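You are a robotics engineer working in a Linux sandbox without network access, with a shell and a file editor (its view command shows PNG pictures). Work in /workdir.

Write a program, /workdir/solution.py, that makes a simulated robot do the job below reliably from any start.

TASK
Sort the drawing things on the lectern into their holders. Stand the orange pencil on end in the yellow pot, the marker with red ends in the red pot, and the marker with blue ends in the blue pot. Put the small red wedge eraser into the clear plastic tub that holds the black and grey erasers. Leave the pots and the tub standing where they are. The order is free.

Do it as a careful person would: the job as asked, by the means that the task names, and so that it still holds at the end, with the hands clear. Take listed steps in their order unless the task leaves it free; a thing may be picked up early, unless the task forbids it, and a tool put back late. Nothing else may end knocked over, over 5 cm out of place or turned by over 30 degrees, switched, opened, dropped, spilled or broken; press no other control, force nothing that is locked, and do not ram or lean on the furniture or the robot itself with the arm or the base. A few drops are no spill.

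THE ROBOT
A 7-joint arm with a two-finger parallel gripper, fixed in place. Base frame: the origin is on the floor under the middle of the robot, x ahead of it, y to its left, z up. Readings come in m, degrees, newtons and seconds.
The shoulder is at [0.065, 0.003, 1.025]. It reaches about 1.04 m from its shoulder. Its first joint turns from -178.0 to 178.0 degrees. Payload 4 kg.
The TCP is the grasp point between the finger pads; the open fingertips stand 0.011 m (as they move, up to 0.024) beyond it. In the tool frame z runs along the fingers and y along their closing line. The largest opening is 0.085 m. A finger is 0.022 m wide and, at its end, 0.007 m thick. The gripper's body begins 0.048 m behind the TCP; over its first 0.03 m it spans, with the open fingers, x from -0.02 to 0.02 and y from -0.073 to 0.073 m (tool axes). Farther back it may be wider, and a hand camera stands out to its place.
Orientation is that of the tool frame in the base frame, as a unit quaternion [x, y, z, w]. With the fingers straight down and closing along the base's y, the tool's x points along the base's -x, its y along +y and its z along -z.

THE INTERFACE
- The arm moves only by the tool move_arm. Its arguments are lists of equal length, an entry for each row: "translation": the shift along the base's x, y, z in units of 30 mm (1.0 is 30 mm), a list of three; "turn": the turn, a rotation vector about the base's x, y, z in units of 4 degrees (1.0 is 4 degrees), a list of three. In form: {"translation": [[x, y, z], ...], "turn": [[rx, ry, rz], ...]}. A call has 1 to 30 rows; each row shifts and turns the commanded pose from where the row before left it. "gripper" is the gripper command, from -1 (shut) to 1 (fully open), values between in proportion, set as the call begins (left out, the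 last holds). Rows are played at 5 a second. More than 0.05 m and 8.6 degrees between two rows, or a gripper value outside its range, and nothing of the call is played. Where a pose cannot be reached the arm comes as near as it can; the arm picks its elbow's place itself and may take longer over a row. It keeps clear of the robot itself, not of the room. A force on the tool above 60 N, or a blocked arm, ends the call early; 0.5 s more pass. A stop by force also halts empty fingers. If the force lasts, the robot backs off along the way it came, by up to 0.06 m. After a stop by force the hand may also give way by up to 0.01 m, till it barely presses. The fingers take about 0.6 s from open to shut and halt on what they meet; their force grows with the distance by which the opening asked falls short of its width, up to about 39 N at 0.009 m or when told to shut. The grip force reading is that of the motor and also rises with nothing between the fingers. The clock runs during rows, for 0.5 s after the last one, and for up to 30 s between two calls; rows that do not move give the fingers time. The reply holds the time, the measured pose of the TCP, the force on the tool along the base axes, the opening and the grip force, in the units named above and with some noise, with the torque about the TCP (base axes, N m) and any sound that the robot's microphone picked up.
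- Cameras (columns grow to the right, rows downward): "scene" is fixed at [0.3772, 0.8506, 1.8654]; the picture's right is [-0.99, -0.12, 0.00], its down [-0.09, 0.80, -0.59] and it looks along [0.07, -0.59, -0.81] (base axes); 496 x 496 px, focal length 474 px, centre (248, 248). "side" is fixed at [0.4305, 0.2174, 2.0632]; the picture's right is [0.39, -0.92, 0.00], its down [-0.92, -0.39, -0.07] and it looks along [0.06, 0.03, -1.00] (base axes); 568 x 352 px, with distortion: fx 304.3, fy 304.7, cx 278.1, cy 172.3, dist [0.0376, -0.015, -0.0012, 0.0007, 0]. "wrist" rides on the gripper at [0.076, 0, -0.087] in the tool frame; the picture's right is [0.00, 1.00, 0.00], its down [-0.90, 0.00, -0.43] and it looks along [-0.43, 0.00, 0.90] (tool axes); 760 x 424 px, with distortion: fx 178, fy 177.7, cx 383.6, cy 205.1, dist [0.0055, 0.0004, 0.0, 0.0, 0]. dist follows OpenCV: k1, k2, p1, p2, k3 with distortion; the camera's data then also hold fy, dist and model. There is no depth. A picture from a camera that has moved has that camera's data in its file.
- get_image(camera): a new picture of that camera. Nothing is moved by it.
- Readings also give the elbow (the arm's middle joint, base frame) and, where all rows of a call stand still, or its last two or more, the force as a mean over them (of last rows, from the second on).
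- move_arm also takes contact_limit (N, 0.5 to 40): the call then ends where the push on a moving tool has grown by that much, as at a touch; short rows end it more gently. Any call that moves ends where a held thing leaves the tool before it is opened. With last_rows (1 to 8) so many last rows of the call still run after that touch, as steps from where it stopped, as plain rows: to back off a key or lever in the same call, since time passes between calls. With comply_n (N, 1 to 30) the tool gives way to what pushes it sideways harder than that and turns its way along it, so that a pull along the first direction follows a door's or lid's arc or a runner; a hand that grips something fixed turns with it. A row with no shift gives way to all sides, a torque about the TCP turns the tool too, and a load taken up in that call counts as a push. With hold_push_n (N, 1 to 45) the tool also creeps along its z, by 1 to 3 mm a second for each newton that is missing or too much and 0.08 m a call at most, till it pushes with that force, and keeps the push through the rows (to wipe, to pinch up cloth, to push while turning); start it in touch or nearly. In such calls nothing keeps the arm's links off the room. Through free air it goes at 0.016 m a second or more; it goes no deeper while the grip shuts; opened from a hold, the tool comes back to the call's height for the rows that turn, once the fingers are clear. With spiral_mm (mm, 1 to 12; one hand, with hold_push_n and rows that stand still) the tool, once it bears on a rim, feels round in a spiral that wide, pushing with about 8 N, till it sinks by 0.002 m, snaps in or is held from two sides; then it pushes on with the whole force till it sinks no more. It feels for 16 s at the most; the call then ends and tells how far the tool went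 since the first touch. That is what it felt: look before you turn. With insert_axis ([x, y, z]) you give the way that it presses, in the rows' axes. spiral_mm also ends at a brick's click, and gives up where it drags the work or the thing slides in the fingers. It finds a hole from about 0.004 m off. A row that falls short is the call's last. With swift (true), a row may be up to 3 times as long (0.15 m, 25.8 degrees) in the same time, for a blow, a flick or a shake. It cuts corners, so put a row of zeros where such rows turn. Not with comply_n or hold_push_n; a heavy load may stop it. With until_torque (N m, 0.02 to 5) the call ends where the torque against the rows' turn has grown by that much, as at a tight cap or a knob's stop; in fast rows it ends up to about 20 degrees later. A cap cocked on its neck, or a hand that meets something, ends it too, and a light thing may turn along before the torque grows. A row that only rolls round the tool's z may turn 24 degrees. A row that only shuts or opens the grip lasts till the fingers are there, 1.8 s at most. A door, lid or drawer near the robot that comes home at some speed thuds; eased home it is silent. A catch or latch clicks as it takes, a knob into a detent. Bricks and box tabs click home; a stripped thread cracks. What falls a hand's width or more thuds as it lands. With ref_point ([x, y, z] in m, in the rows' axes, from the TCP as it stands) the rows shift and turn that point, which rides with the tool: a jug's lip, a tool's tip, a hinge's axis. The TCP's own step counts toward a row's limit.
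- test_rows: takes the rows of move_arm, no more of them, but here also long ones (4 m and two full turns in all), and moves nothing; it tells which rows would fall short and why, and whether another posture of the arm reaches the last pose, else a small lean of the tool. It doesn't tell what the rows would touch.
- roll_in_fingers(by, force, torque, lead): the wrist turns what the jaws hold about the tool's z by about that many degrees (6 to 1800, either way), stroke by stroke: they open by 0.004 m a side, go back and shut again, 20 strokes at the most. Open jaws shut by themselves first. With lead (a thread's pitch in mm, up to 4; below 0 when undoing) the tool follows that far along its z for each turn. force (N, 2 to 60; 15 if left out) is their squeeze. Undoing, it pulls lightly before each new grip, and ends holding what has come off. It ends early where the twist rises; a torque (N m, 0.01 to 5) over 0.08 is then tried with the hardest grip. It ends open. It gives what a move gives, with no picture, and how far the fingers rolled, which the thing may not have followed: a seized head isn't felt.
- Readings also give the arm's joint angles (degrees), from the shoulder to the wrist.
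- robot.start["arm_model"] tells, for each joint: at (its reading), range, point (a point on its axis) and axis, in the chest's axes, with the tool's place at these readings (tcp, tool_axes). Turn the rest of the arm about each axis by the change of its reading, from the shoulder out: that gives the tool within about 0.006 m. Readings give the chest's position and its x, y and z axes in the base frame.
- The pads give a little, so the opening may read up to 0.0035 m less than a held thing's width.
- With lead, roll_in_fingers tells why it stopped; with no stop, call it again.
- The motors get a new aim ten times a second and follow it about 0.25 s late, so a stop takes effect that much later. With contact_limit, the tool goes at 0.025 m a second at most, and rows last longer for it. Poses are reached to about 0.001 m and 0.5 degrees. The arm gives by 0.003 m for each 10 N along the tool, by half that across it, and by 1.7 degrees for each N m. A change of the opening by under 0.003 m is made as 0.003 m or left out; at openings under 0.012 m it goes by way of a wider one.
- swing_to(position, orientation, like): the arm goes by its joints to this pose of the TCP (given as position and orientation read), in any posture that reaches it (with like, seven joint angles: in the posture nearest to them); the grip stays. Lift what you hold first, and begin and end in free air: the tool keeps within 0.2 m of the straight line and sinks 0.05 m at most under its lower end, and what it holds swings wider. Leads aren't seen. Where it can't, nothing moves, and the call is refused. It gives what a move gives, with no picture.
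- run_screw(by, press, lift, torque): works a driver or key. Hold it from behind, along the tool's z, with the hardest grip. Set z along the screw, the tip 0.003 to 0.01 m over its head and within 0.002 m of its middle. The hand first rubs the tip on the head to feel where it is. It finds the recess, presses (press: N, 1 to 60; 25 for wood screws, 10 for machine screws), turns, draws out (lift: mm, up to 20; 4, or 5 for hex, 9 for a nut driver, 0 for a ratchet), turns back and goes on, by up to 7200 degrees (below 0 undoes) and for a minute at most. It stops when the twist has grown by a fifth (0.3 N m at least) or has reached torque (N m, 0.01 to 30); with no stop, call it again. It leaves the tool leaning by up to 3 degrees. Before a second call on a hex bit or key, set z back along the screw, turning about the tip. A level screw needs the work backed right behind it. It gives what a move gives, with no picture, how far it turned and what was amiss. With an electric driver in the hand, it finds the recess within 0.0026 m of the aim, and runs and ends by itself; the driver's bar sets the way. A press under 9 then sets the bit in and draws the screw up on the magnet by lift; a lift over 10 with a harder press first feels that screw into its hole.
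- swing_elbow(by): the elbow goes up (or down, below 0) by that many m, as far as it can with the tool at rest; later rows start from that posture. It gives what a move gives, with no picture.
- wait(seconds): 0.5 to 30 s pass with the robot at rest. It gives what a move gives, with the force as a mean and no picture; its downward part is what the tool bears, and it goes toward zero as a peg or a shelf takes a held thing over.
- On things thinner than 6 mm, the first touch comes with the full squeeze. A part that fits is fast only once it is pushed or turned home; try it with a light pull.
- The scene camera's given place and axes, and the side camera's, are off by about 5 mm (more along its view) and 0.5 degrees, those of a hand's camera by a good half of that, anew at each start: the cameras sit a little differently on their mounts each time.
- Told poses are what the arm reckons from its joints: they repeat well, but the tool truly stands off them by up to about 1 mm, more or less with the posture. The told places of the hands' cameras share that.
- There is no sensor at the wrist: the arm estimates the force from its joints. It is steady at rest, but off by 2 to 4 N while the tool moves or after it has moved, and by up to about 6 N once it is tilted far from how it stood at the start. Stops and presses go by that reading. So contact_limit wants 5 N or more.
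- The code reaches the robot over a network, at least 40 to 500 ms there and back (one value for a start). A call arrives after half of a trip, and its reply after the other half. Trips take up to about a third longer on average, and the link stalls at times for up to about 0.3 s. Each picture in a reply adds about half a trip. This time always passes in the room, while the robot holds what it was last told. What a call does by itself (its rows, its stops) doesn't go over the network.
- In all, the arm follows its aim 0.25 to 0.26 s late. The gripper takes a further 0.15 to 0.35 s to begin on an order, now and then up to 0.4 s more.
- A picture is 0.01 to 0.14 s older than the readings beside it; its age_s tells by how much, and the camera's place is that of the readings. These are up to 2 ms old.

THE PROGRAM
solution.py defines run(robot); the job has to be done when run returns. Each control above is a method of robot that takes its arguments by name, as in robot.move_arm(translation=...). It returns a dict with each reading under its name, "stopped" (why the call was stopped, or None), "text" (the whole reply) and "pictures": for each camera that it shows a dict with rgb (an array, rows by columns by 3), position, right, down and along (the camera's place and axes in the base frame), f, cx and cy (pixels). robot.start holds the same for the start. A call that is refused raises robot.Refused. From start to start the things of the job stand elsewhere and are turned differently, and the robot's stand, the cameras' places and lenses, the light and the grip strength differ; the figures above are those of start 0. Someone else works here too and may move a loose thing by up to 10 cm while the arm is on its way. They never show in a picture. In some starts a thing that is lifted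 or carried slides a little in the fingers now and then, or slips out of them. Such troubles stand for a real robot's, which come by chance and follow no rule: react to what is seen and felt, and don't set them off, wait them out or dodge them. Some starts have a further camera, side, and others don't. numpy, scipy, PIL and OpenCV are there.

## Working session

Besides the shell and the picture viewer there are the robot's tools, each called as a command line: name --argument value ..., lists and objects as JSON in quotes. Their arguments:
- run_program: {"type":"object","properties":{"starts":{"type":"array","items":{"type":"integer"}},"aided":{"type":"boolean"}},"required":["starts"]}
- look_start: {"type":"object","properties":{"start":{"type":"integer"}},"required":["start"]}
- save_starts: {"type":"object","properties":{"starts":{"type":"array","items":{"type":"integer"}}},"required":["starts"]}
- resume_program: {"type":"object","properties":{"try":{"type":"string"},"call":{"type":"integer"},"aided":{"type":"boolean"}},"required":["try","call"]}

Start 0 reads:
t: 0.0
position: [0.3746, 0.0393, 1.2359]
orientation: [0.001, 1.0, 0.0, 0.001]
ft_force: [0.0, 0.0, 0.0]
wrist_torque: [0.0, 0.0, 0.0]
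opening: 0.0853
finger_force: 0.0
joint angles: [118.3, -21.7, 75.5, 70.5, 23.0, 113.4, 145.7]
elbow: [0.1399, -0.1268, 1.4182]
chest position: [-0.0001, -0.0001, 1.0249]
chest axes: [[1.0, -0.0002, 0.0], [0.0002, 1.0, 0.0], [0.0, 0.0, 1.0]]
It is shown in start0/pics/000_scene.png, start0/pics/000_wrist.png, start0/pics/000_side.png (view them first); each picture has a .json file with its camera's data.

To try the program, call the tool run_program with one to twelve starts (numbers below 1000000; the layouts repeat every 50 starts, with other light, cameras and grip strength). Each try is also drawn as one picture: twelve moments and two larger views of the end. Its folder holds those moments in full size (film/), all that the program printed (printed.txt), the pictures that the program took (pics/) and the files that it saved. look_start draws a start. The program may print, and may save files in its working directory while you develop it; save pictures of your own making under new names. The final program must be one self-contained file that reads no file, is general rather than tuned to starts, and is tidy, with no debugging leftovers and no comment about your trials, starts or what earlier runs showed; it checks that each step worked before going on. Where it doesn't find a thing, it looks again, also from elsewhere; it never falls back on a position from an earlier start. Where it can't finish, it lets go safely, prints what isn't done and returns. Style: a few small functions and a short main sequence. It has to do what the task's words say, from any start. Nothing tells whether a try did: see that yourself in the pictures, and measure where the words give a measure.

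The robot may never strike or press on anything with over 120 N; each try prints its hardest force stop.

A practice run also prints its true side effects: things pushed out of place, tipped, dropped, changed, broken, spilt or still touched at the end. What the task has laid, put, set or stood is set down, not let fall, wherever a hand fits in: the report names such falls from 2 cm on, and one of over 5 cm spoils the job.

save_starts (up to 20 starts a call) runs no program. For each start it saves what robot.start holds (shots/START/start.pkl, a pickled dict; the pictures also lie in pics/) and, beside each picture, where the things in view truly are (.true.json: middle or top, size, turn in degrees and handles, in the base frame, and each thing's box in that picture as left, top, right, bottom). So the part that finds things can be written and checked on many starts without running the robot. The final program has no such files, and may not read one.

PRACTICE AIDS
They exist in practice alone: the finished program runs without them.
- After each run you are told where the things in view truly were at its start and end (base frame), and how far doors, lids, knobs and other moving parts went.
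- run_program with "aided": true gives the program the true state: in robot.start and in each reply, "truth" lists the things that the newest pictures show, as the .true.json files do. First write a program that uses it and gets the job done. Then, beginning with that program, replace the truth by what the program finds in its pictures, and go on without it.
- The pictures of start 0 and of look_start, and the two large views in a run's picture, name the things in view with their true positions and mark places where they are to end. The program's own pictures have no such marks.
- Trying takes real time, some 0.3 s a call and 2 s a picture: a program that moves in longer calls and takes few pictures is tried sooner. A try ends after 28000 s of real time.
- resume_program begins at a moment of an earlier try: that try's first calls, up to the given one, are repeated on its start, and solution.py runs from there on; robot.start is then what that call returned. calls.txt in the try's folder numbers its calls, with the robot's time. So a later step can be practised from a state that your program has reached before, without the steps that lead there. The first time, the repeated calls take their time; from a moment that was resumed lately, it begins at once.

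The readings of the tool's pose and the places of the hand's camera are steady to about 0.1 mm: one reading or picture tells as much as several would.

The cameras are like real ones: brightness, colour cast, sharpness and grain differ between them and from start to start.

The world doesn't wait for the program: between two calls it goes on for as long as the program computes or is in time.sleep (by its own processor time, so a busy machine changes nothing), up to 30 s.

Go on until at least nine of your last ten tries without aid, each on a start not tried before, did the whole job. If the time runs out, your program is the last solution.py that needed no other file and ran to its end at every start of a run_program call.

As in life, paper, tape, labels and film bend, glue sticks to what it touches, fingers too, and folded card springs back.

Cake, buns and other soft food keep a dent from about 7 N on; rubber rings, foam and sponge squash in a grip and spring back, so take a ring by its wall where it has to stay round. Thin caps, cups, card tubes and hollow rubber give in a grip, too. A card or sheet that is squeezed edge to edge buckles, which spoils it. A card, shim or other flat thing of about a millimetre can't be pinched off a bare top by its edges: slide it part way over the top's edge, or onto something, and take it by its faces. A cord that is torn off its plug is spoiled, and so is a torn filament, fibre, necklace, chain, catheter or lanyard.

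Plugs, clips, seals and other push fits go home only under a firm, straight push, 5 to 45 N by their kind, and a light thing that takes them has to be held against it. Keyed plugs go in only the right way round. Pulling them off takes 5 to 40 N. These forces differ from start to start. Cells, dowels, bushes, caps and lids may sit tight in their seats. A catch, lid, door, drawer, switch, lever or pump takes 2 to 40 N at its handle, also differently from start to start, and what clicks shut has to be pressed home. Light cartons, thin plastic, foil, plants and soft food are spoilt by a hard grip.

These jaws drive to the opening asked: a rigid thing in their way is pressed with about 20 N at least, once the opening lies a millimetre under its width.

```bash
cd /workdir; ls -laR . | head -50; cat start0/pics/*.json; nproc; python3 -c "import cv2, numpy, scipy; print(cv2.__version__, numpy.__version__, scipy.__version__)"
```

```text
.:
total 16
drwxr-xr-x  4 agent agent 4096 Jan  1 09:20 .
drwxr-xr-x 22 root  root  4096 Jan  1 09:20 ..
drwxr-xr-x  2 agent agent 4096 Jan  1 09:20 pics
drwxr-xr-x  3 agent agent 4096 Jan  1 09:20 start0

./pics:
total 8
drwxr-xr-x 2 agent agent 4096 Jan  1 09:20 .
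drwxr-xr-x 4 agent agent 4096 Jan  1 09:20 ..

./start0:
total 12
drwxr-xr-x 3 agent agent 4096 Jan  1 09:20 .
drwxr-xr-x 4 agent agent 4096 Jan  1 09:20 ..
drwxr-xr-x 2 agent agent 4096 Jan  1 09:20 pics

./start0/pics:
total 1160
drwxr-xr-x 2 agent agent   4096 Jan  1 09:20 .
drwxr-xr-x 3 agent agent   4096 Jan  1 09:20 ..
-rw-r--r-- 1 agent agent    198 Jan  1  1970 000_scene.json
-rw-r--r-- 1 agent agent 394560 Jan  1  1970 000_scene.png
-rw-r--r-- 1 agent agent    275 Jan  1  1970 000_side.json
-rw-r--r-- 1 agent agent 294988 Jan  1  1970 000_side.png
-rw-r--r-- 1 agent agent    268 Jan  1  1970 000_wrist.json
-rw-r--r-- 1 agent agent 467529 Jan  1  1970 000_wrist.png
{"position": [0.3772, 0.8506, 1.8654], "right": [-0.9932, -0.1166, 0.0], "down": [-0.0942, 0.8025, -0.5891], "along": [0.0687, -0.5851, -0.808], "f": 473.9, "cx": 248.0, "cy": 248.0, "age_s": 0.085}{"position": [0.4305, 0.2174, 2.0632], "right": [0.3896, -0.921, 0.0], "down": [-0.9189, -0.3887, -0.0672], "along": [0.0619, 0.0262, -0.9977], "f": 304.3, "cx": 278.1, "cy": 172.3, "fy": 304.7, "dist": [0.0376, -0.015, -0.0012, 0.0007, 0], "model": "radial", "age_s": 0.062}{"position": [0.2978, 0.0392, 1.3217], "right": [0.0009, 1.0, -0.0003], "down": [0.9025, -0.0007, 0.4307], "along": [0.4307, -0.0007, -0.9024], "f": 178.0, "cx": 383.6, "cy": 205.1, "fy": 177.7, "dist": [0.0055, 0.0004, 0.0, 0.0, 0], "model": "radial", "age_s": 0.083}2
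4.12.0 2.3.5 1.16.1
```

View /workdir/start0/pics/000_scene.png

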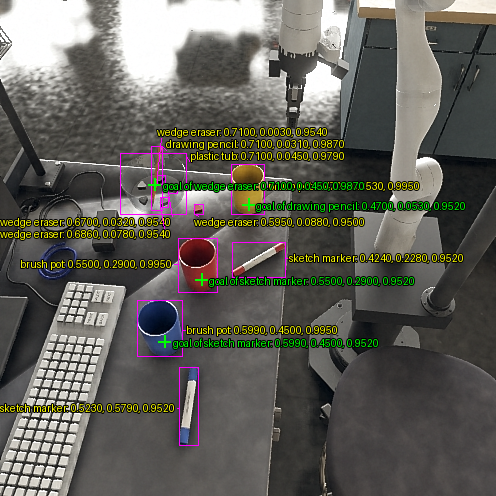

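View /workdir/start0/pics/000_wrist.png

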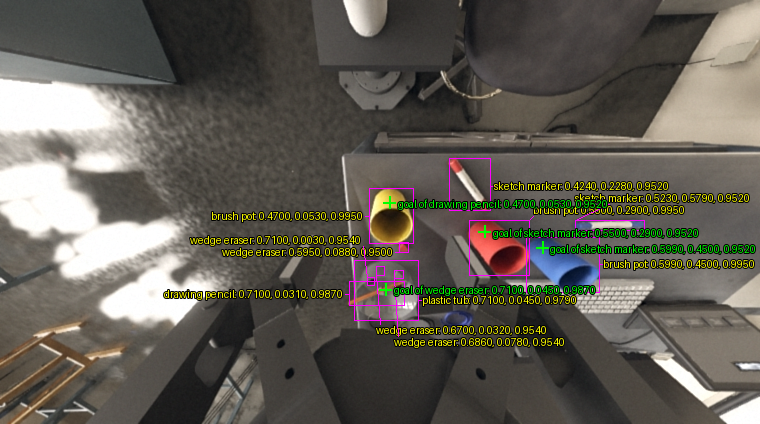

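View /workdir/start0/pics/000_side.png

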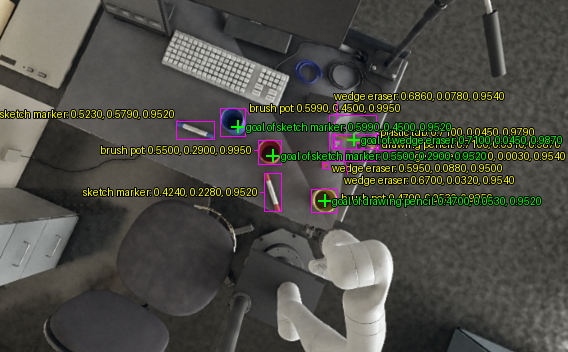

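save_starts --starts '[0,1,2,3,4,5,6,7,8,9,10,11,12,13,14,15,16,17,18,19]'

```text
shots/0: start.pkl, pics/000_scene.true.json, pics/000_wrist.true.json, pics/000_side.true.json
shots/1: start.pkl, pics/000_scene.true.json, pics/000_wrist.true.json, pics/000_side.true.json
shots/2: start.pkl, pics/000_scene.true.json, pics/000_wrist.true.json, pics/000_side.true.json
shots/3: start.pkl, pics/000_scene.true.json, pics/000_wrist.true.json, pics/000_side.true.json
shots/4: start.pkl, pics/000_scene.true.json, pics/000_wrist.true.json, pics/000_side.true.json
shots/5: start.pkl, pics/000_scene.true.json, pics/000_wrist.true.json, pics/000_side.true.json
shots/6: start.pkl, pics/000_scene.true.json, pics/000_wrist.true.json, pics/000_side.true.json
shots/7: start.pkl, pics/000_scene.true.json, pics/000_wrist.true.json, pics/000_side.true.json
shots/8: start.pkl, pics/000_scene.true.json, pics/000_wrist.true.json, pics/000_side.true.json
shots/9: start.pkl, pics/000_scene.true.json, pics/000_wrist.true.json, pics/000_side.true.json
shots/10: start.pkl, pics/000_scene.true.json, pics/000_wrist.true.json, pics/000_side.true.json
shots/11: start.pkl, pics/000_scene.true.json, pics/000_wrist.true.json, pics/000_side.true.json
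shots/12: start.pkl, pics/000_scene.true.json, pics/000_wrist.true.json, pics/000_side.true.json
shots/13: start.pkl, pics/000_scene.true.json, pics/000_wrist.true.json, pics/000_side.true.json
shots/14: start.pkl, pics/000_scene.true.json, pics/000_wrist.true.json, pics/000_side.true.json
shots/15: start.pkl, pics/000_scene.true.json, pics/000_wrist.true.json, pics/000_side.true.json
shots/16: start.pkl, pics/000_scene.true.json, pics/000_wrist.true.json, pics/000_side.true.json
shots/17: start.pkl, pics/000_scene.true.json, pics/000_wrist.true.json, pics/000_side.true.json
shots/18: start.pkl, pics/000_scene.true.json, pics/000_wrist.true.json, pics/000_side.true.json
shots/19: start.pkl, pics/000_scene.true.json, pics/000_wrist.true.json, pics/000_side.true.json
```

```bash
cd /workdir; ls -R shots/0; cat shots/0/pics/000_scene.true.json; python3 -c "
import pickle
d=pickle.load(open('shots/0/start.pkl','rb'))
for k,v in d.items():
    if k=='pictures':
        for c,p in v.items(): print(c,{a:(b if a!='rgb' else b.shape) for a,b in p.items()})
    else: print(k,repr(v))
"
```

```text
shots/0:
pics
start.pkl

shots/0/pics:
000_scene.json
000_scene.png
000_scene.true.json
000_side.json
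000_side.png
000_side.true.json
000_wrist.json
000_wrist.png
000_wrist.true.json
{"time_s": 0.0, "things": [{"name": "drawing pencil", "centre": [0.71, 0.031, 0.987], "size": [0.174, 0.008, 0.007], "yaw": 90.0, "tilt": 25, "foot_top_z": [0.946, 1.027], "box": [151, 146, 162, 210]}, {"name": "brush pot", "centre": [0.47, 0.053, 0.995], "size": [0.08, 0.076, 0.1], "yaw": 19.0, "tilt": 0, "foot_top_z": [0.945, 1.045], "box": [231, 164, 264, 214]}, {"name": "sketch marker", "centre": [0.424, 0.228, 0.952], "size": [0.144, 0.015, 0.015], "yaw": 42.0, "tilt": 0, "foot_top_z": [0.945, 0.96], "box": [232, 242, 285, 277]}, {"name": "brush pot", "centre": [0.55, 0.29, 0.995], "size": [0.08, 0.076, 0.1], "yaw": -90.0, "tilt": 0, "foot_top_z": [0.945, 1.045], "box": [178, 238, 217, 292]}, {"name": "sketch marker", "centre": [0.523, 0.579, 0.952], "size": [0.144, 0.015, 0.015], "yaw": 92.0, "tilt": 0, "foot_top_z": [0.945, 0.96], "box": [179, 367, 198, 445]}, {"name": "brush pot", "centre": [0.599, 0.45, 0.995], "size": [0.08, 0.076, 0.1], "yaw": -27.0, "tilt": 0, "foot_top_z": [0.945, 1.045], "box": [137, 300, 182, 356]}, {"name": "wedge eraser", "centre": [0.595, 0.088, 0.95], "size": [0.022, 0.021, 0.011], "yaw": -155.0, "tilt": 0, "foot_top_z": [0.945, 0.956], "box": [194, 204, 203, 214]}, {"name": "plastic tub", "centre": [0.71, 0.045, 0.979], "size": [0.164, 0.16, 0.069], "yaw": -90.0, "tilt": 0, "foot_top_z": [0.945, 1.014], "box": [120, 153, 186, 214]}, {"name": "wedge eraser", "centre": [0.67, 0.032, 0.954], "size": [0.022, 0.021, 0.011], "yaw": -72.0, "tilt": 0, "foot_top_z": [0.949, 0.96], "box": [168, 184, 177, 193]}, {"name": "wedge eraser", "centre": [0.686, 0.078, 0.954], "size": [0.022, 0.021, 0.011], "yaw": -144.0, "tilt": 0, "foot_top_z": [0.949, 0.96], "box": [160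, 197, 168, 207]}, {"name": "wedge eraser", "centre": [0.71, 0.003, 0.954], "size": [0.022, 0.021, 0.011], "yaw": 0.0, "tilt": 0, "foot_top_z": [0.949, 0.96], "box": [157, 175, 165, 184]}]}stopped None
text 't: 0.0\nposition: [0.3746, 0.0393, 1.2359]\norientation: [0.001, 1.0, 0.0, 0.001]\nft_force: [0.0, 0.0, 0.0]\nwrist_torque: [0.0, 0.0, 0.0]\nopening: 0.0853\nfinger_force: 0.0\njoint angles: [118.3, -21.7, 75.5, 70.5, 23.0, 113.4, 145.7]\nelbow: [0.1399, -0.1268, 1.4182]\nchest position: [-0.0001, -0.0001, 1.0249]\nchest axes: [[1.0, -0.0002, 0.0], [0.0002, 1.0, 0.0], [0.0, 0.0, 1.0]]'
t 0.0
position [0.3746, 0.0393, 1.2359]
orientation [0.001, 1.0, 0.0, 0.001]
ft_force [0.0, 0.0, 0.0]
wrist_torque [0.0, 0.0, 0.0]
opening 0.0853
finger_force 0.0
joint angles [118.3, -21.7, 75.5, 70.5, 23.0, 113.4, 145.7]
elbow [0.1399, -0.1268, 1.4182]
chest position [-0.0001, -0.0001, 1.0249]
chest axes [[1.0, -0.0002, 0.0], [0.0002, 1.0, 0.0], [0.0, 0.0, 1.0]]
scene {'position': array([0.3772, 0.8506, 1.8654]), 'right': array([-0.9932, -0.1166,  0.    ]), 'down': array([-0.0942,  0.8025, -0.5891]), 'along': array([ 0.0687, -0.5851, -0.808 ]), 'f': 473.9, 'cx': 248.0, 'cy': 248.0, 'age_s': 0.085, 'rgb': (496, 496, 3)}
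wrist {'position': array([0.2978, 0.0392, 1.3217]), 'right': array([ 9.e-04,  1.e+00, -3.e-04]), 'down': array([ 9.025e-01, -7.000e-04,  4.307e-01]), 'along': array([ 4.307e-01, -7.000e-04, -9.024e-01]), 'f': 178.0, 'cx': 383.6, 'cy': 205.1, 'fy': 177.7, 'dist': array([0.0055, 0.0004, 0.    , 0.    , 0.    ]), 'model': 'radial', 'age_s': 0.083, 'rgb': (424, 760, 3)}
side {'position': array([0.4305, 0.2174, 2.0632]), 'right': array([ 0.3896, -0.921 ,  0.    ]), 'down': array([-0.9189, -0.3887, -0.0672]), 'along': array([ 0.0619,  0.0262, -0.9977]), 'f': 304.3, 'cx': 278.1, 'cy': 172.3, 'fy': 304.7, 'dist': array([ 0.0376, -0.015 , -0.0012,  0.0007,  0.    ]), 'model': 'radial', 'age_s': 0.062, 'rgb': (352, 568, 3)}
arm_model {'at': [118.27, -21.74, 75.51, 70.47, 23.04, 113.38, 145.67], 'range': [[-175.0, 175.0], [-126.0, 126.0], [-175.0, 175.0], [2.0, 145.0], [-175.0, 175.0], [-117.0, 117.0], [-175.0, 175.0]], 'point': [[0.06, 0.0, -0.1284], [0.0647, 0.0025, 0.0], [0.1073, -0.0631, 0.1954], [0.14, -0.1274, 0.3931], [0.294, -0.0155, 0.4783], [0.3743, 0.0393, 0.5205], [0.3744, 0.0395, 0.353]], 'axis': [[0.0, 0.0, 1.0], [-0.8807, -0.4737, 0.0], [-0.1754, 0.3262, -0.9289], [-0.6463, 0.6736, 0.3586], [-0.7586, -0.5161, -0.3978], [-0.5623, 0.8269, -0.0006], [-0.0013, -0.0002, 1.0]], 'slides': [False, False, False, False, False, False, False], 'tcp': [0.3746, 0.0395, 0.211], 'tool_axes': [[-1.0, 0.002, -0.0013], [0.002, 1.0, 0.0002], [0.0013, 0.0002, -1.0]]}
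```

save_starts --starts '[20,21,22,23,24,25,26,27,28,29]'

```text
shots/20: start.pkl, pics/000_scene.true.json, pics/000_wrist.true.json, pics/000_side.true.json
shots/21: start.pkl, pics/000_scene.true.json, pics/000_wrist.true.json, pics/000_side.true.json
shots/22: start.pkl, pics/000_scene.true.json, pics/000_wrist.true.json, pics/000_side.true.json
shots/23: start.pkl, pics/000_scene.true.json, pics/000_wrist.true.json, pics/000_side.true.json
shots/24: start.pkl, pics/000_scene.true.json, pics/000_wrist.true.json, pics/000_side.true.json
shots/25: start.pkl, pics/000_scene.true.json, pics/000_wrist.true.json, pics/000_side.true.json
shots/26: start.pkl, pics/000_scene.true.json, pics/000_wrist.true.json, pics/000_side.true.json
shots/27: start.pkl, pics/000_scene.true.json, pics/000_wrist.true.json, pics/000_side.true.json
shots/28: start.pkl, pics/000_scene.true.json, pics/000_wrist.true.json, pics/000_side.true.json
shots/29: start.pkl, pics/000_scene.true.json, pics/000_wrist.true.json, pics/000_side.true.json
```

```bash
cd /workdir; mkdir -p dev; cat > dev/summ.py <<'E'
import pickle,json,glob,os,sys
import numpy as np
for s in sorted(int(x) for x in os.listdir('shots')):
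    d=pickle.load(open(f'shots/{s}/start.pkl','rb'))
    print('==',s,d['position'],d['orientation'],list(d['pictures']),d['joint angles'], d['chest position'])
    for c,p in d['pictures'].items(): print('   ',c,p['position'],p['along'],p['f'],p['rgb'].shape,p.get('dist'))
    th={}
    for f in glob.glob(f'shots/{s}/pics/*.true.json'):
        for t in json.load(open(f))['things']:
            th[(t['name'],tuple(t['centre']))]=t
    for k in sorted(th):
        t=th[k]; print('     ',t['name'],t['centre'],t['size'],t['yaw'],t['tilt'],t['foot_top_z'])
E
python3 dev/summ.py | head -220
```

```text
== 0 [0.3746, 0.0393, 1.2359] [0.001, 1.0, 0.0, 0.001] ['scene', 'wrist', 'side'] [118.3, -21.7, 75.5, 70.5, 23.0, 113.4, 145.7] [-0.0001, -0.0001, 1.0249]
    scene [0.3772 0.8506 1.8654] [ 0.0687 -0.5851 -0.808 ] 473.9 (496, 496, 3) None
    wrist [0.2978 0.0392 1.3217] [ 4.307e-01 -7.000e-04 -9.024e-01] 178.0 (424, 760, 3) [0.0055 0.0004 0.     0.     0.    ]
    side [0.4305 0.2174 2.0632] [ 0.0619  0.0262 -0.9977] 304.3 (352, 568, 3) [ 0.0376 -0.015  -0.0012  0.0007  0.    ]
      brush pot [0.47, 0.053, 0.995] [0.08, 0.076, 0.1] 19.0 0 [0.945, 1.045]
      brush pot [0.55, 0.29, 0.995] [0.08, 0.076, 0.1] -90.0 0 [0.945, 1.045]
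      brush pot [0.599, 0.45, 0.995] [0.08, 0.076, 0.1] -27.0 0 [0.945, 1.045]
      drawing pencil [0.71, 0.031, 0.987] [0.174, 0.008, 0.007] 90.0 25 [0.946, 1.027]
      plastic tub [0.71, 0.045, 0.979] [0.164, 0.16, 0.069] -90.0 0 [0.945, 1.014]
      sketch marker [0.424, 0.228, 0.952] [0.144, 0.015, 0.015] 42.0 0 [0.945, 0.96]
      sketch marker [0.523, 0.579, 0.952] [0.144, 0.015, 0.015] 92.0 0 [0.945, 0.96]
      wedge eraser [0.595, 0.088, 0.95] [0.022, 0.021, 0.011] -155.0 0 [0.945, 0.956]
      wedge eraser [0.67, 0.032, 0.954] [0.022, 0.021, 0.011] -72.0 0 [0.949, 0.96]
      wedge eraser [0.686, 0.078, 0.954] [0.022, 0.021, 0.011] -144.0 0 [0.949, 0.96]
      wedge eraser [0.71, 0.003, 0.954] [0.022, 0.021, 0.011] 0.0 0 [0.949, 0.96]
== 1 [0.3708, -0.0612, 1.2358] [0.0, 1.0, 0.001, -0.001] ['scene', 'wrist', 'side'] [19.1, 2.1, 32.7, 69.6, -1.3, 108.7, -166.8] [0.0001, 0.0001, 1.0249]
    scene [0.0402 0.8562 1.7346] [ 0.4058 -0.6147 -0.6763] 497.2 (496, 496, 3) None
    wrist [ 0.295  -0.0607  1.3222] [ 0.4288  0.0021 -0.9034] 178.0 (424, 760, 3) [0.0055 0.0004 0.     0.     0.    ]
    side [0.397  0.1168 2.0473] [ 0.1363  0.1406 -0.9806] 369.1 (352, 568, 3) [ 0.0376 -0.015  -0.0012  0.0007  0.    ]
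      brush pot [0.436, 0.075, 0.995] [0.08, 0.076, 0.1] 61.0 0 [0.945, 1.045]
      brush pot [0.483, 0.198, 0.995] [0.08, 0.076, 0.1] 152.0 0 [0.945, 1.045]
      brush pot [0.563, 0.533, 0.995] [0.08, 0.076, 0.1] -155.0 0 [0.945, 1.045]
      drawing pencil [0.66, 0.031, 0.987] [0.174, 0.008, 0.007] 90.0 25 [0.946, 1.027]
      plastic tub [0.66, 0.045, 0.979] [0.164, 0.16, 0.069] -90.0 0 [0.945, 1.014]
      sketch marker [0.366, 0.327, 0.952] [0.144, 0.015, 0.015] -6.0 0 [0.945, 0.96]
      sketch marker [0.535, 0.653, 0.952] [0.144, 0.015, 0.015] 28.0 0 [0.945, 0.96]
      wedge eraser [0.569, 0.297, 0.95] [0.022, 0.021, 0.011] 9.0 0 [0.945, 0.956]
      wedge eraser [0.62, 0.032, 0.954] [0.022, 0.021, 0.011] -72.0 0 [0.949, 0.96]
      wedge eraser [0.636, 0.079, 0.954] [0.022, 0.021, 0.011] -144.0 0 [0.949, 0.96]
      wedge eraser [0.66, 0.003, 0.954] [0.022, 0.021, 0.011] 0.0 0 [0.949, 0.96]
      wedge eraser [0.684, 0.079, 0.954] [0.022, 0.021, 0.011] 144.0 0 [0.949, 0.96]
      wedge eraser [0.7, 0.032, 0.954] [0.022, 0.021, 0.011] 72.0 0 [0.949, 0.96]
== 2 [0.2897, 0.3571, 1.2357] [0.001, 1.0, -0.001, 0.0] ['scene', 'wrist', 'side'] [57.1, 18.8, 0.0, 48.4, 0.1, 112.9, 122.8] [0.0002, 0.0003, 1.0248]
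    scene [ 0.5785 -0.3327  1.8069] [-0.1623  0.6238 -0.7645] 452.3 (496, 496, 3) None
    wrist [0.2138 0.3575 1.3215] [ 0.4305 -0.0018 -0.9026] 178.0 (424, 760, 3) [0.0055 0.0004 0.     0.     0.    ]
    side [0.6037 0.2483 2.0632] [-0.1299  0.0252 -0.9912] 373.5 (352, 568, 3) [ 0.0376 -0.015  -0.0012  0.0007  0.    ]
      brush pot [0.472, 0.091, 0.995] [0.08, 0.076, 0.1] 170.0 0 [0.945, 1.045]
      brush pot [0.521, 0.209, 0.995] [0.08, 0.076, 0.1] -101.0 0 [0.945, 1.045]
      brush pot [0.525, 0.561, 0.995] [0.08, 0.076, 0.1] -21.0 0 [0.945, 1.045]
      drawing pencil [0.71, 0.031, 0.987] [0.174, 0.008, 0.007] 90.0 25 [0.946, 1.027]
      plastic tub [0.71, 0.045, 0.979] [0.164, 0.16, 0.069] -90.0 0 [0.945, 1.014]
      sketch marker [0.413, 0.291, 0.952] [0.144, 0.015, 0.015] -119.0 0 [0.945, 0.96]
      sketch marker [0.596, 0.657, 0.952] [0.144, 0.015, 0.015] -19.0 0 [0.945, 0.96]
      wedge eraser [0.566, 0.321, 0.95] [0.022, 0.021, 0.011] 134.0 0 [0.945, 0.956]
== 3 [0.1617, 0.3397, 1.2362] [0.0, 1.0, 0.0, 0.0] ['scene', 'wrist', 'side'] [77.3, 7.8, 5.3, 62.9, -0.8, 109.3, 107.6] [-0.0002, 0.0, 1.025]
    scene [1.0721 0.3744 1.797 ] [-0.672  -0.1968 -0.7139] 523.7 (496, 496, 3) None
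    wrist [0.0849 0.3395 1.3217] [ 4.289e-01 -9.000e-04 -9.034e-01] 178.0 (424, 760, 3) [0.0055 0.0004 0.     0.     0.    ]
    side [4.9570e-01 1.0000e-03 2.0167e+00] [-0.0812  0.2201 -0.9721] 353.6 (352, 568, 3) [ 0.0376 -0.015  -0.0012  0.0007  0.    ]
      brush pot [0.468, 0.08, 0.995] [0.08, 0.076, 0.1] -19.0 0 [0.945, 1.045]
      brush pot [0.566, 0.473, 0.995] [0.08, 0.076, 0.1] -68.0 0 [0.945, 1.045]
      brush pot [0.605, 0.298, 0.995] [0.08, 0.076, 0.1] 31.0 0 [0.945, 1.045]
      drawing pencil [0.71, 0.031, 0.987] [0.174, 0.008, 0.007] 90.0 25 [0.946, 1.027]
      plastic tub [0.71, 0.045, 0.979] [0.164, 0.16, 0.069] -90.0 0 [0.945, 1.014]
      sketch marker [0.436, 0.284, 0.952] [0.144, 0.015, 0.015] -118.0 0 [0.945, 0.96]
      sketch marker [0.449, 0.458, 0.952] [0.144, 0.015, 0.015] -126.0 0 [0.945, 0.96]
      wedge eraser [0.391, 0.155, 0.95] [0.022, 0.021, 0.011] -86.0 0 [0.945, 0.956]
== 4 [0.2128, 0.3098, 1.2632] [0.002, 1.0, 0.0, 0.0] ['scene', 'wrist', 'side'] [63.9, 8.1, 0.5, 57.2, -0.1, 114.6, 116.4] [0.0001, 0.0, 1.0248]
    scene [ 0.453  -0.3071  1.8513] [-0.0566  0.5857 -0.8085] 503.4 (496, 496, 3) None
    wrist [0.1362 0.3091 1.3488] [ 0.4301 -0.0012 -0.9028] 178.0 (424, 760, 3) [0.0055 0.0004 0.     0.     0.    ]
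    side [0.5384 0.585  1.9712] [-0.1042 -0.4192 -0.9019] 345.3 (352, 568, 3) [ 0.0376 -0.015  -0.0012  0.0007  0.    ]
      brush pot [0.422, 0.05, 0.995] [0.08, 0.076, 0.1] -126.0 0 [0.945, 1.045]
      brush pot [0.468, 0.201, 0.995] [0.08, 0.076, 0.1] 164.0 0 [0.945, 1.045]
      brush pot [0.563, 0.414, 0.995] [0.08, 0.076, 0.1] -165.0 0 [0.945, 1.045]
      drawing pencil [0.66, 0.031, 0.987] [0.174, 0.008, 0.007] 90.0 25 [0.946, 1.027]
      plastic tub [0.66, 0.045, 0.979] [0.164, 0.16, 0.069] -90.0 0 [0.945, 1.014]
      sketch marker [0.348, 0.229, 0.952] [0.144, 0.015, 0.015] 49.0 0 [0.945, 0.96]
      sketch marker [0.413, 0.546, 0.952] [0.144, 0.015, 0.015] 8.0 0 [0.945, 0.96]
      wedge eraser [0.446, 0.294, 0.95] [0.022, 0.021, 0.011] -162.0 0 [0.945, 0.956]
== 5 [0.2293, 0.2983, 1.236] [0.0, 1.0, 0.0, 0.0] ['scene', 'wrist', 'side'] [60.6, 6.2, 0.5, 64.7, -0.1, 109.0, 119.9] [-0.0002, 0.0, 1.0248]
    scene [ 0.711  -0.2635  1.8383] [-0.3582  0.4409 -0.823 ] 451.8 (496, 496, 3) None
    wrist [0.1537 0.2987 1.3217] [ 0.4287  0.001  -0.9035] 178.0 (424, 760, 3) [0.0055 0.0004 0.     0.     0.    ]
    side [0.3481 0.2621 2.0629] [ 0.0527 -0.0843 -0.995 ] 358.9 (352, 568, 3) [ 0.0376 -0.015  -0.0012  0.0007  0.    ]
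      brush pot [0.442, 0.063, 0.995] [0.08, 0.076, 0.1] -48.0 0 [0.945, 1.045]
      brush pot [0.48, 0.346, 0.995] [0.08, 0.076, 0.1] 67.0 0 [0.945, 1.045]
      brush pot [0.52, 0.458, 0.995] [0.08, 0.076, 0.1] -95.0 0 [0.945, 1.045]
      drawing pencil [0.66, 0.031, 0.987] [0.174, 0.008, 0.007] 90.0 25 [0.946, 1.027]
      plastic tub [0.66, 0.045, 0.979] [0.164, 0.16, 0.069] -90.0 0 [0.945, 1.014]
      sketch marker [0.379, 0.228, 0.952] [0.144, 0.015, 0.015] -105.0 0 [0.945, 0.96]
      sketch marker [0.498, 0.621, 0.952] [0.144, 0.015, 0.015] -56.0 0 [0.945, 0.96]
      wedge eraser [0.475, 0.193, 0.95] [0.022, 0.021, 0.011] -111.0 0 [0.945, 0.956]
== 6 [0.3556, 0.1204, 1.2362] [-0.001, 1.0, -0.001, 0.0] ['scene', 'wrist', 'side'] [18.6, 3.1, -3.7, 68.2, 0.3, 108.8, 157.9] [0.0001, 0.0002, 1.0249]
    scene [ 0.8813 -0.3829  2.1531] [-0.3469  0.4414 -0.8275] 665.0 (496, 496, 3) None
    wrist [0.2795 0.1197 1.3223] [ 0.4286 -0.0017 -0.9035] 178.0 (424, 760, 3) [0.0055 0.0004 0.     0.     0.    ]
    side [0.6221 0.346  2.0973] [-0.2448 -0.0595 -0.9678] 473.7 (352, 568, 3) [ 0.0376 -0.015  -0.0012  0.0007  0.    ]
      brush pot [0.49, 0.066, 0.995] [0.08, 0.076, 0.1] 144.0 0 [0.945, 1.045]
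      brush pot [0.537, 0.28, 0.995] [0.08, 0.076, 0.1] -174.0 0 [0.945, 1.045]
      brush pot [0.552, 0.551, 0.995] [0.08, 0.076, 0.1] 113.0 0 [0.945, 1.045]
      drawing pencil [0.66, 0.031, 0.987] [0.174, 0.008, 0.007] 90.0 25 [0.946, 1.027]
      plastic tub [0.66, 0.045, 0.979] [0.164, 0.16, 0.069] -90.0 0 [0.945, 1.014]
      sketch marker [0.398, 0.256, 0.952] [0.144, 0.015, 0.015] -94.0 0 [0.945, 0.96]
      sketch marker [0.447, 0.728, 0.952] [0.144, 0.015, 0.015] -93.0 0 [0.945, 0.96]
      wedge eraser [0.473, 0.192, 0.95] [0.022, 0.021, 0.011] -33.0 0 [0.945, 0.956]
      wedge eraser [0.62, 0.032, 0.954] [0.022, 0.021, 0.011] -72.0 0 [0.949, 0.96]
      wedge eraser [0.636, 0.079, 0.954] [0.022, 0.021, 0.011] -144.0 0 [0.949, 0.96]
      wedge eraser [0.66, 0.003, 0.954] [0.022, 0.021, 0.011] 0.0 0 [0.949, 0.96]
      wedge eraser [0.684, 0.079, 0.954] [0.022, 0.021, 0.011] 144.0 0 [0.949, 0.96]
== 7 [0.2651, 0.2669, 1.2665] [0.0, 1.0, 0.0, 0.0] ['scene', 'wrist', 'side'] [53.1, 7.1, 1.2, 57.8, -0.2, 115.2, 127.9] [0.0002, 0.0001, 1.0248]
    scene [ 0.8764 -0.3182  1.7167] [-0.5149  0.5395 -0.6662] 473.4 (496, 496, 3) None
    wrist [0.1893 0.2675 1.3525] [ 0.4298 -0.     -0.903 ] 178.0 (424, 760, 3) [0.0055 0.0004 0.     0.     0.    ]
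    side [0.731  0.3128 2.0437] [-0.2968 -0.0048 -0.9549] 439.1 (352, 568, 3) [ 0.0376 -0.015  -0.0012  0.0007  0.    ]
      brush pot [0.474, 0.053, 0.995] [0.08, 0.076, 0.1] 176.0 0 [0.945, 1.045]
      brush pot [0.501, 0.618, 0.995] [0.08, 0.076, 0.1] -91.0 0 [0.945, 1.045]
      brush pot [0.543, 0.41, 0.995] [0.08, 0.076, 0.1] 122.0 0 [0.945, 1.045]
      drawing pencil [0.66, 0.081, 0.987] [0.174, 0.008, 0.007] 90.0 25 [0.946, 1.027]
      plastic tub [0.66, 0.095, 0.979] [0.164, 0.16, 0.069] -90.0 0 [0.945, 1.014]
      sketch marker [0.419, 0.519, 0.952] [0.144, 0.015, 0.015] 171.0 0 [0.945, 0.96]
      sketch marker [0.485, 0.259, 0.952] [0.144, 0.015, 0.015] -175.0 0 [0.945, 0.96]
      wedge eraser [0.485, 0.175, 0.95] [0.022, 0.021, 0.011] 75.0 0 [0.945, 0.956]
== 8 [0.3735, -0.0459, 1.2365] [0.0, 1.0, 0.001, 0.0] ['scene', 'wrist', 'side'] [21.4, 2.0, 32.1, 69.6, -1.3, 108.7, -169.7] [-0.0001, -0.0002, 1.0247]
    scene [0.7351 0.8652 1.9501] [-0.2184 -0.53   -0.8194] 438.7 (496, 496, 3) None
    wrist [ 0.2978 -0.0459  1.3222] [ 4.317e-01  4.000e-04 -9.021e-01] 178.0 (424, 760, 3) [0.0055 0.0004 0.     0.     0.    ]
    side [ 0.4078 -0.0245  2.0488] [ 0.1354  0.3443 -0.929 ] 335.8 (352, 568, 3) [ 0.0376 -0.015  -0.0012  0.0007  0.    ]
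      brush pot [0.444, 0.06, 0.995] [0.08, 0.076, 0.1] -65.0 0 [0.945, 1.045]
      brush pot [0.547, 0.396, 0.995] [0.08, 0.076, 0.1] -54.0 0 [0.945, 1.045]
      brush pot [0.565, 0.615, 0.995] [0.08, 0.076, 0.1] -25.0 0 [0.945, 1.045]
      drawing pencil [0.66, 0.081, 0.987] [0.174, 0.008, 0.007] 90.0 25 [0.946, 1.027]
      plastic tub [0.66, 0.095, 0.979] [0.164, 0.16, 0.069] -90.0 0 [0.945, 1.014]
      sketch marker [0.352, 0.3, 0.952] [0.144, 0.015, 0.015] 40.0 0 [0.945, 0.96]
      sketch marker [0.458, 0.712, 0.952] [0.144, 0.015, 0.015] -87.0 0 [0.945, 0.96]
      wedge eraser [0.496, 0.142, 0.95] [0.022, 0.021, 0.011] 14.0 0 [0.945, 0.956]
      wedge eraser [0.62, 0.082, 0.954] [0.022, 0.021, 0.011] -72.0 0 [0.949, 0.96]
      wedge eraser [0.636, 0.129, 0.954] [0.022, 0.021, 0.011] -144.0 0 [0.949, 0.96]
      wedge eraser [0.66, 0.053, 0.954] [0.022, 0.021, 0.011] 0.0 0 [0.949, 0.96]
== 9 [0.4217, 0.1805, 1.2363] [0.0, 1.0, 0.001, 0.0] ['scene', 'wrist', 'side'] [15.0, 16.4, -18.6, 52.6, 5.5, 111.6, 149.1] [-0.0001, 0.0, 1.0248]
    scene [ 0.8355 -0.1877  1.8631] [-0.3949  0.3402 -0.8534] 480.2 (496, 496, 3) None
    wrist [0.3447 0.18   1.3224] [ 0.4314  0.0021 -0.9022] 178.0 (424, 760, 3) [0.0055 0.0004 0.     0.     0.    ]
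    side [0.6023 0.4792 2.0561] [-0.0572 -0.2305 -0.9714] 325.4 (352, 568, 3) [ 0.0376 -0.015  -0.0012  0.0007  0.    ]
      brush pot [0.478, 0.071, 0.995] [0.08, 0.076, 0.1] 87.0 0 [0.945, 1.045]
      brush pot [0.56, 0.432, 0.995] [0.08, 0.076, 0.1] -114.0 0 [0.945, 1.045]
      brush pot [0.575, 0.283, 0.995] [0.08, 0.076, 0.1] 77.0 0 [0.945, 1.045]
      drawing pencil [0.71, 0.031, 0.987] [0.174, 0.008, 0.007] 90.0 25 [0.946, 1.027]
      plastic tub [0.71, 0.045, 0.979] [0.164, 0.16, 0.069] -90.0 0 [0.945, 1.014]
      sketch marker [0.442, 0.249, 0.952] [0.144, 0.015, 0.015] 132.0 0 [0.945, 0.96]
      sketch marker [0.493, 0.682, 0.952] [0.144, 0.015, 0.015] -7.0 0 [0.945, 0.96]
      wedge eraser [0.483, 0.348, 0.95] [0.022, 0.021, 0.011] -145.0 0 [0.945, 0.956]
      wedge eraser [0.67, 0.032, 0.954] [0.022, 0.021, 0.011] -72.0 0 [0.949, 0.96]
      wedge eraser [0.686, 0.078, 0.954] [0.022, 0.021, 0.011] -144.0 0 [0.949, 0.96]
      wedge eraser [0.71, 0.003, 0.954] [0.022, 0.021, 0.011] 0.0 0 [0.949, 0.96]
      wedge eraser [0.734, 0.079, 0.954] [0.022, 0.021, 0.011] 144.0 0 [0.949, 0.96]
== 10 [0.3949, 0.2353, 1.2365] [0.0, 1.0, 0.001, 0.0] ['scene', 'wrist', 'side'] [32.7, 16.3, -3.5, 51.9, 1.0, 111.8, 144.2] [0.0002, 0.0, 1.0249]
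    scene [ 0.7696 -0.4474  1.6078] [-0.43    0.6924 -0.5793] 467.9 (496, 496, 3) None
    wrist [0.318  0.2358 1.3221] [ 0.4314  0.002  -0.9021] 178.0 (424, 760, 3) [0.0055 0.0004 0.     0.     0.    ]
    side [0.7089 0.1481 2.0299] [-0.2597  0.0664 -0.9634] 384.1 (352, 568, 3) [ 0.0376 -0.015  -0.0012  0.0007  0.    ]
      brush pot [0.48, 0.039, 0.995] [0.08, 0.076, 0.1] -70.0 0 [0.945, 1.045]
      brush pot [0.536, 0.6, 0.995] [0.08, 0.076, 0.1] 53.0 0 [0.945, 1.045]
      brush pot [0.549, 0.268, 0.995] [0.08, 0.076, 0.1] -33.0 0 [0.945, 1.045]
      drawing pencil [0.66, 0.031, 0.987] [0.174, 0.008, 0.007] 90.0 25 [0.946, 1.027]Traceback (most recent call last):
  File "/workdir/dev/summ.py", line 12, in <module>
    t=th[k]; print('     ',t['name'],t['centre'],t['size'],t['yaw'],t['tilt'],t['foot_top_z'])
                                                 ~^^^^^^^^
KeyError: 'size'
```

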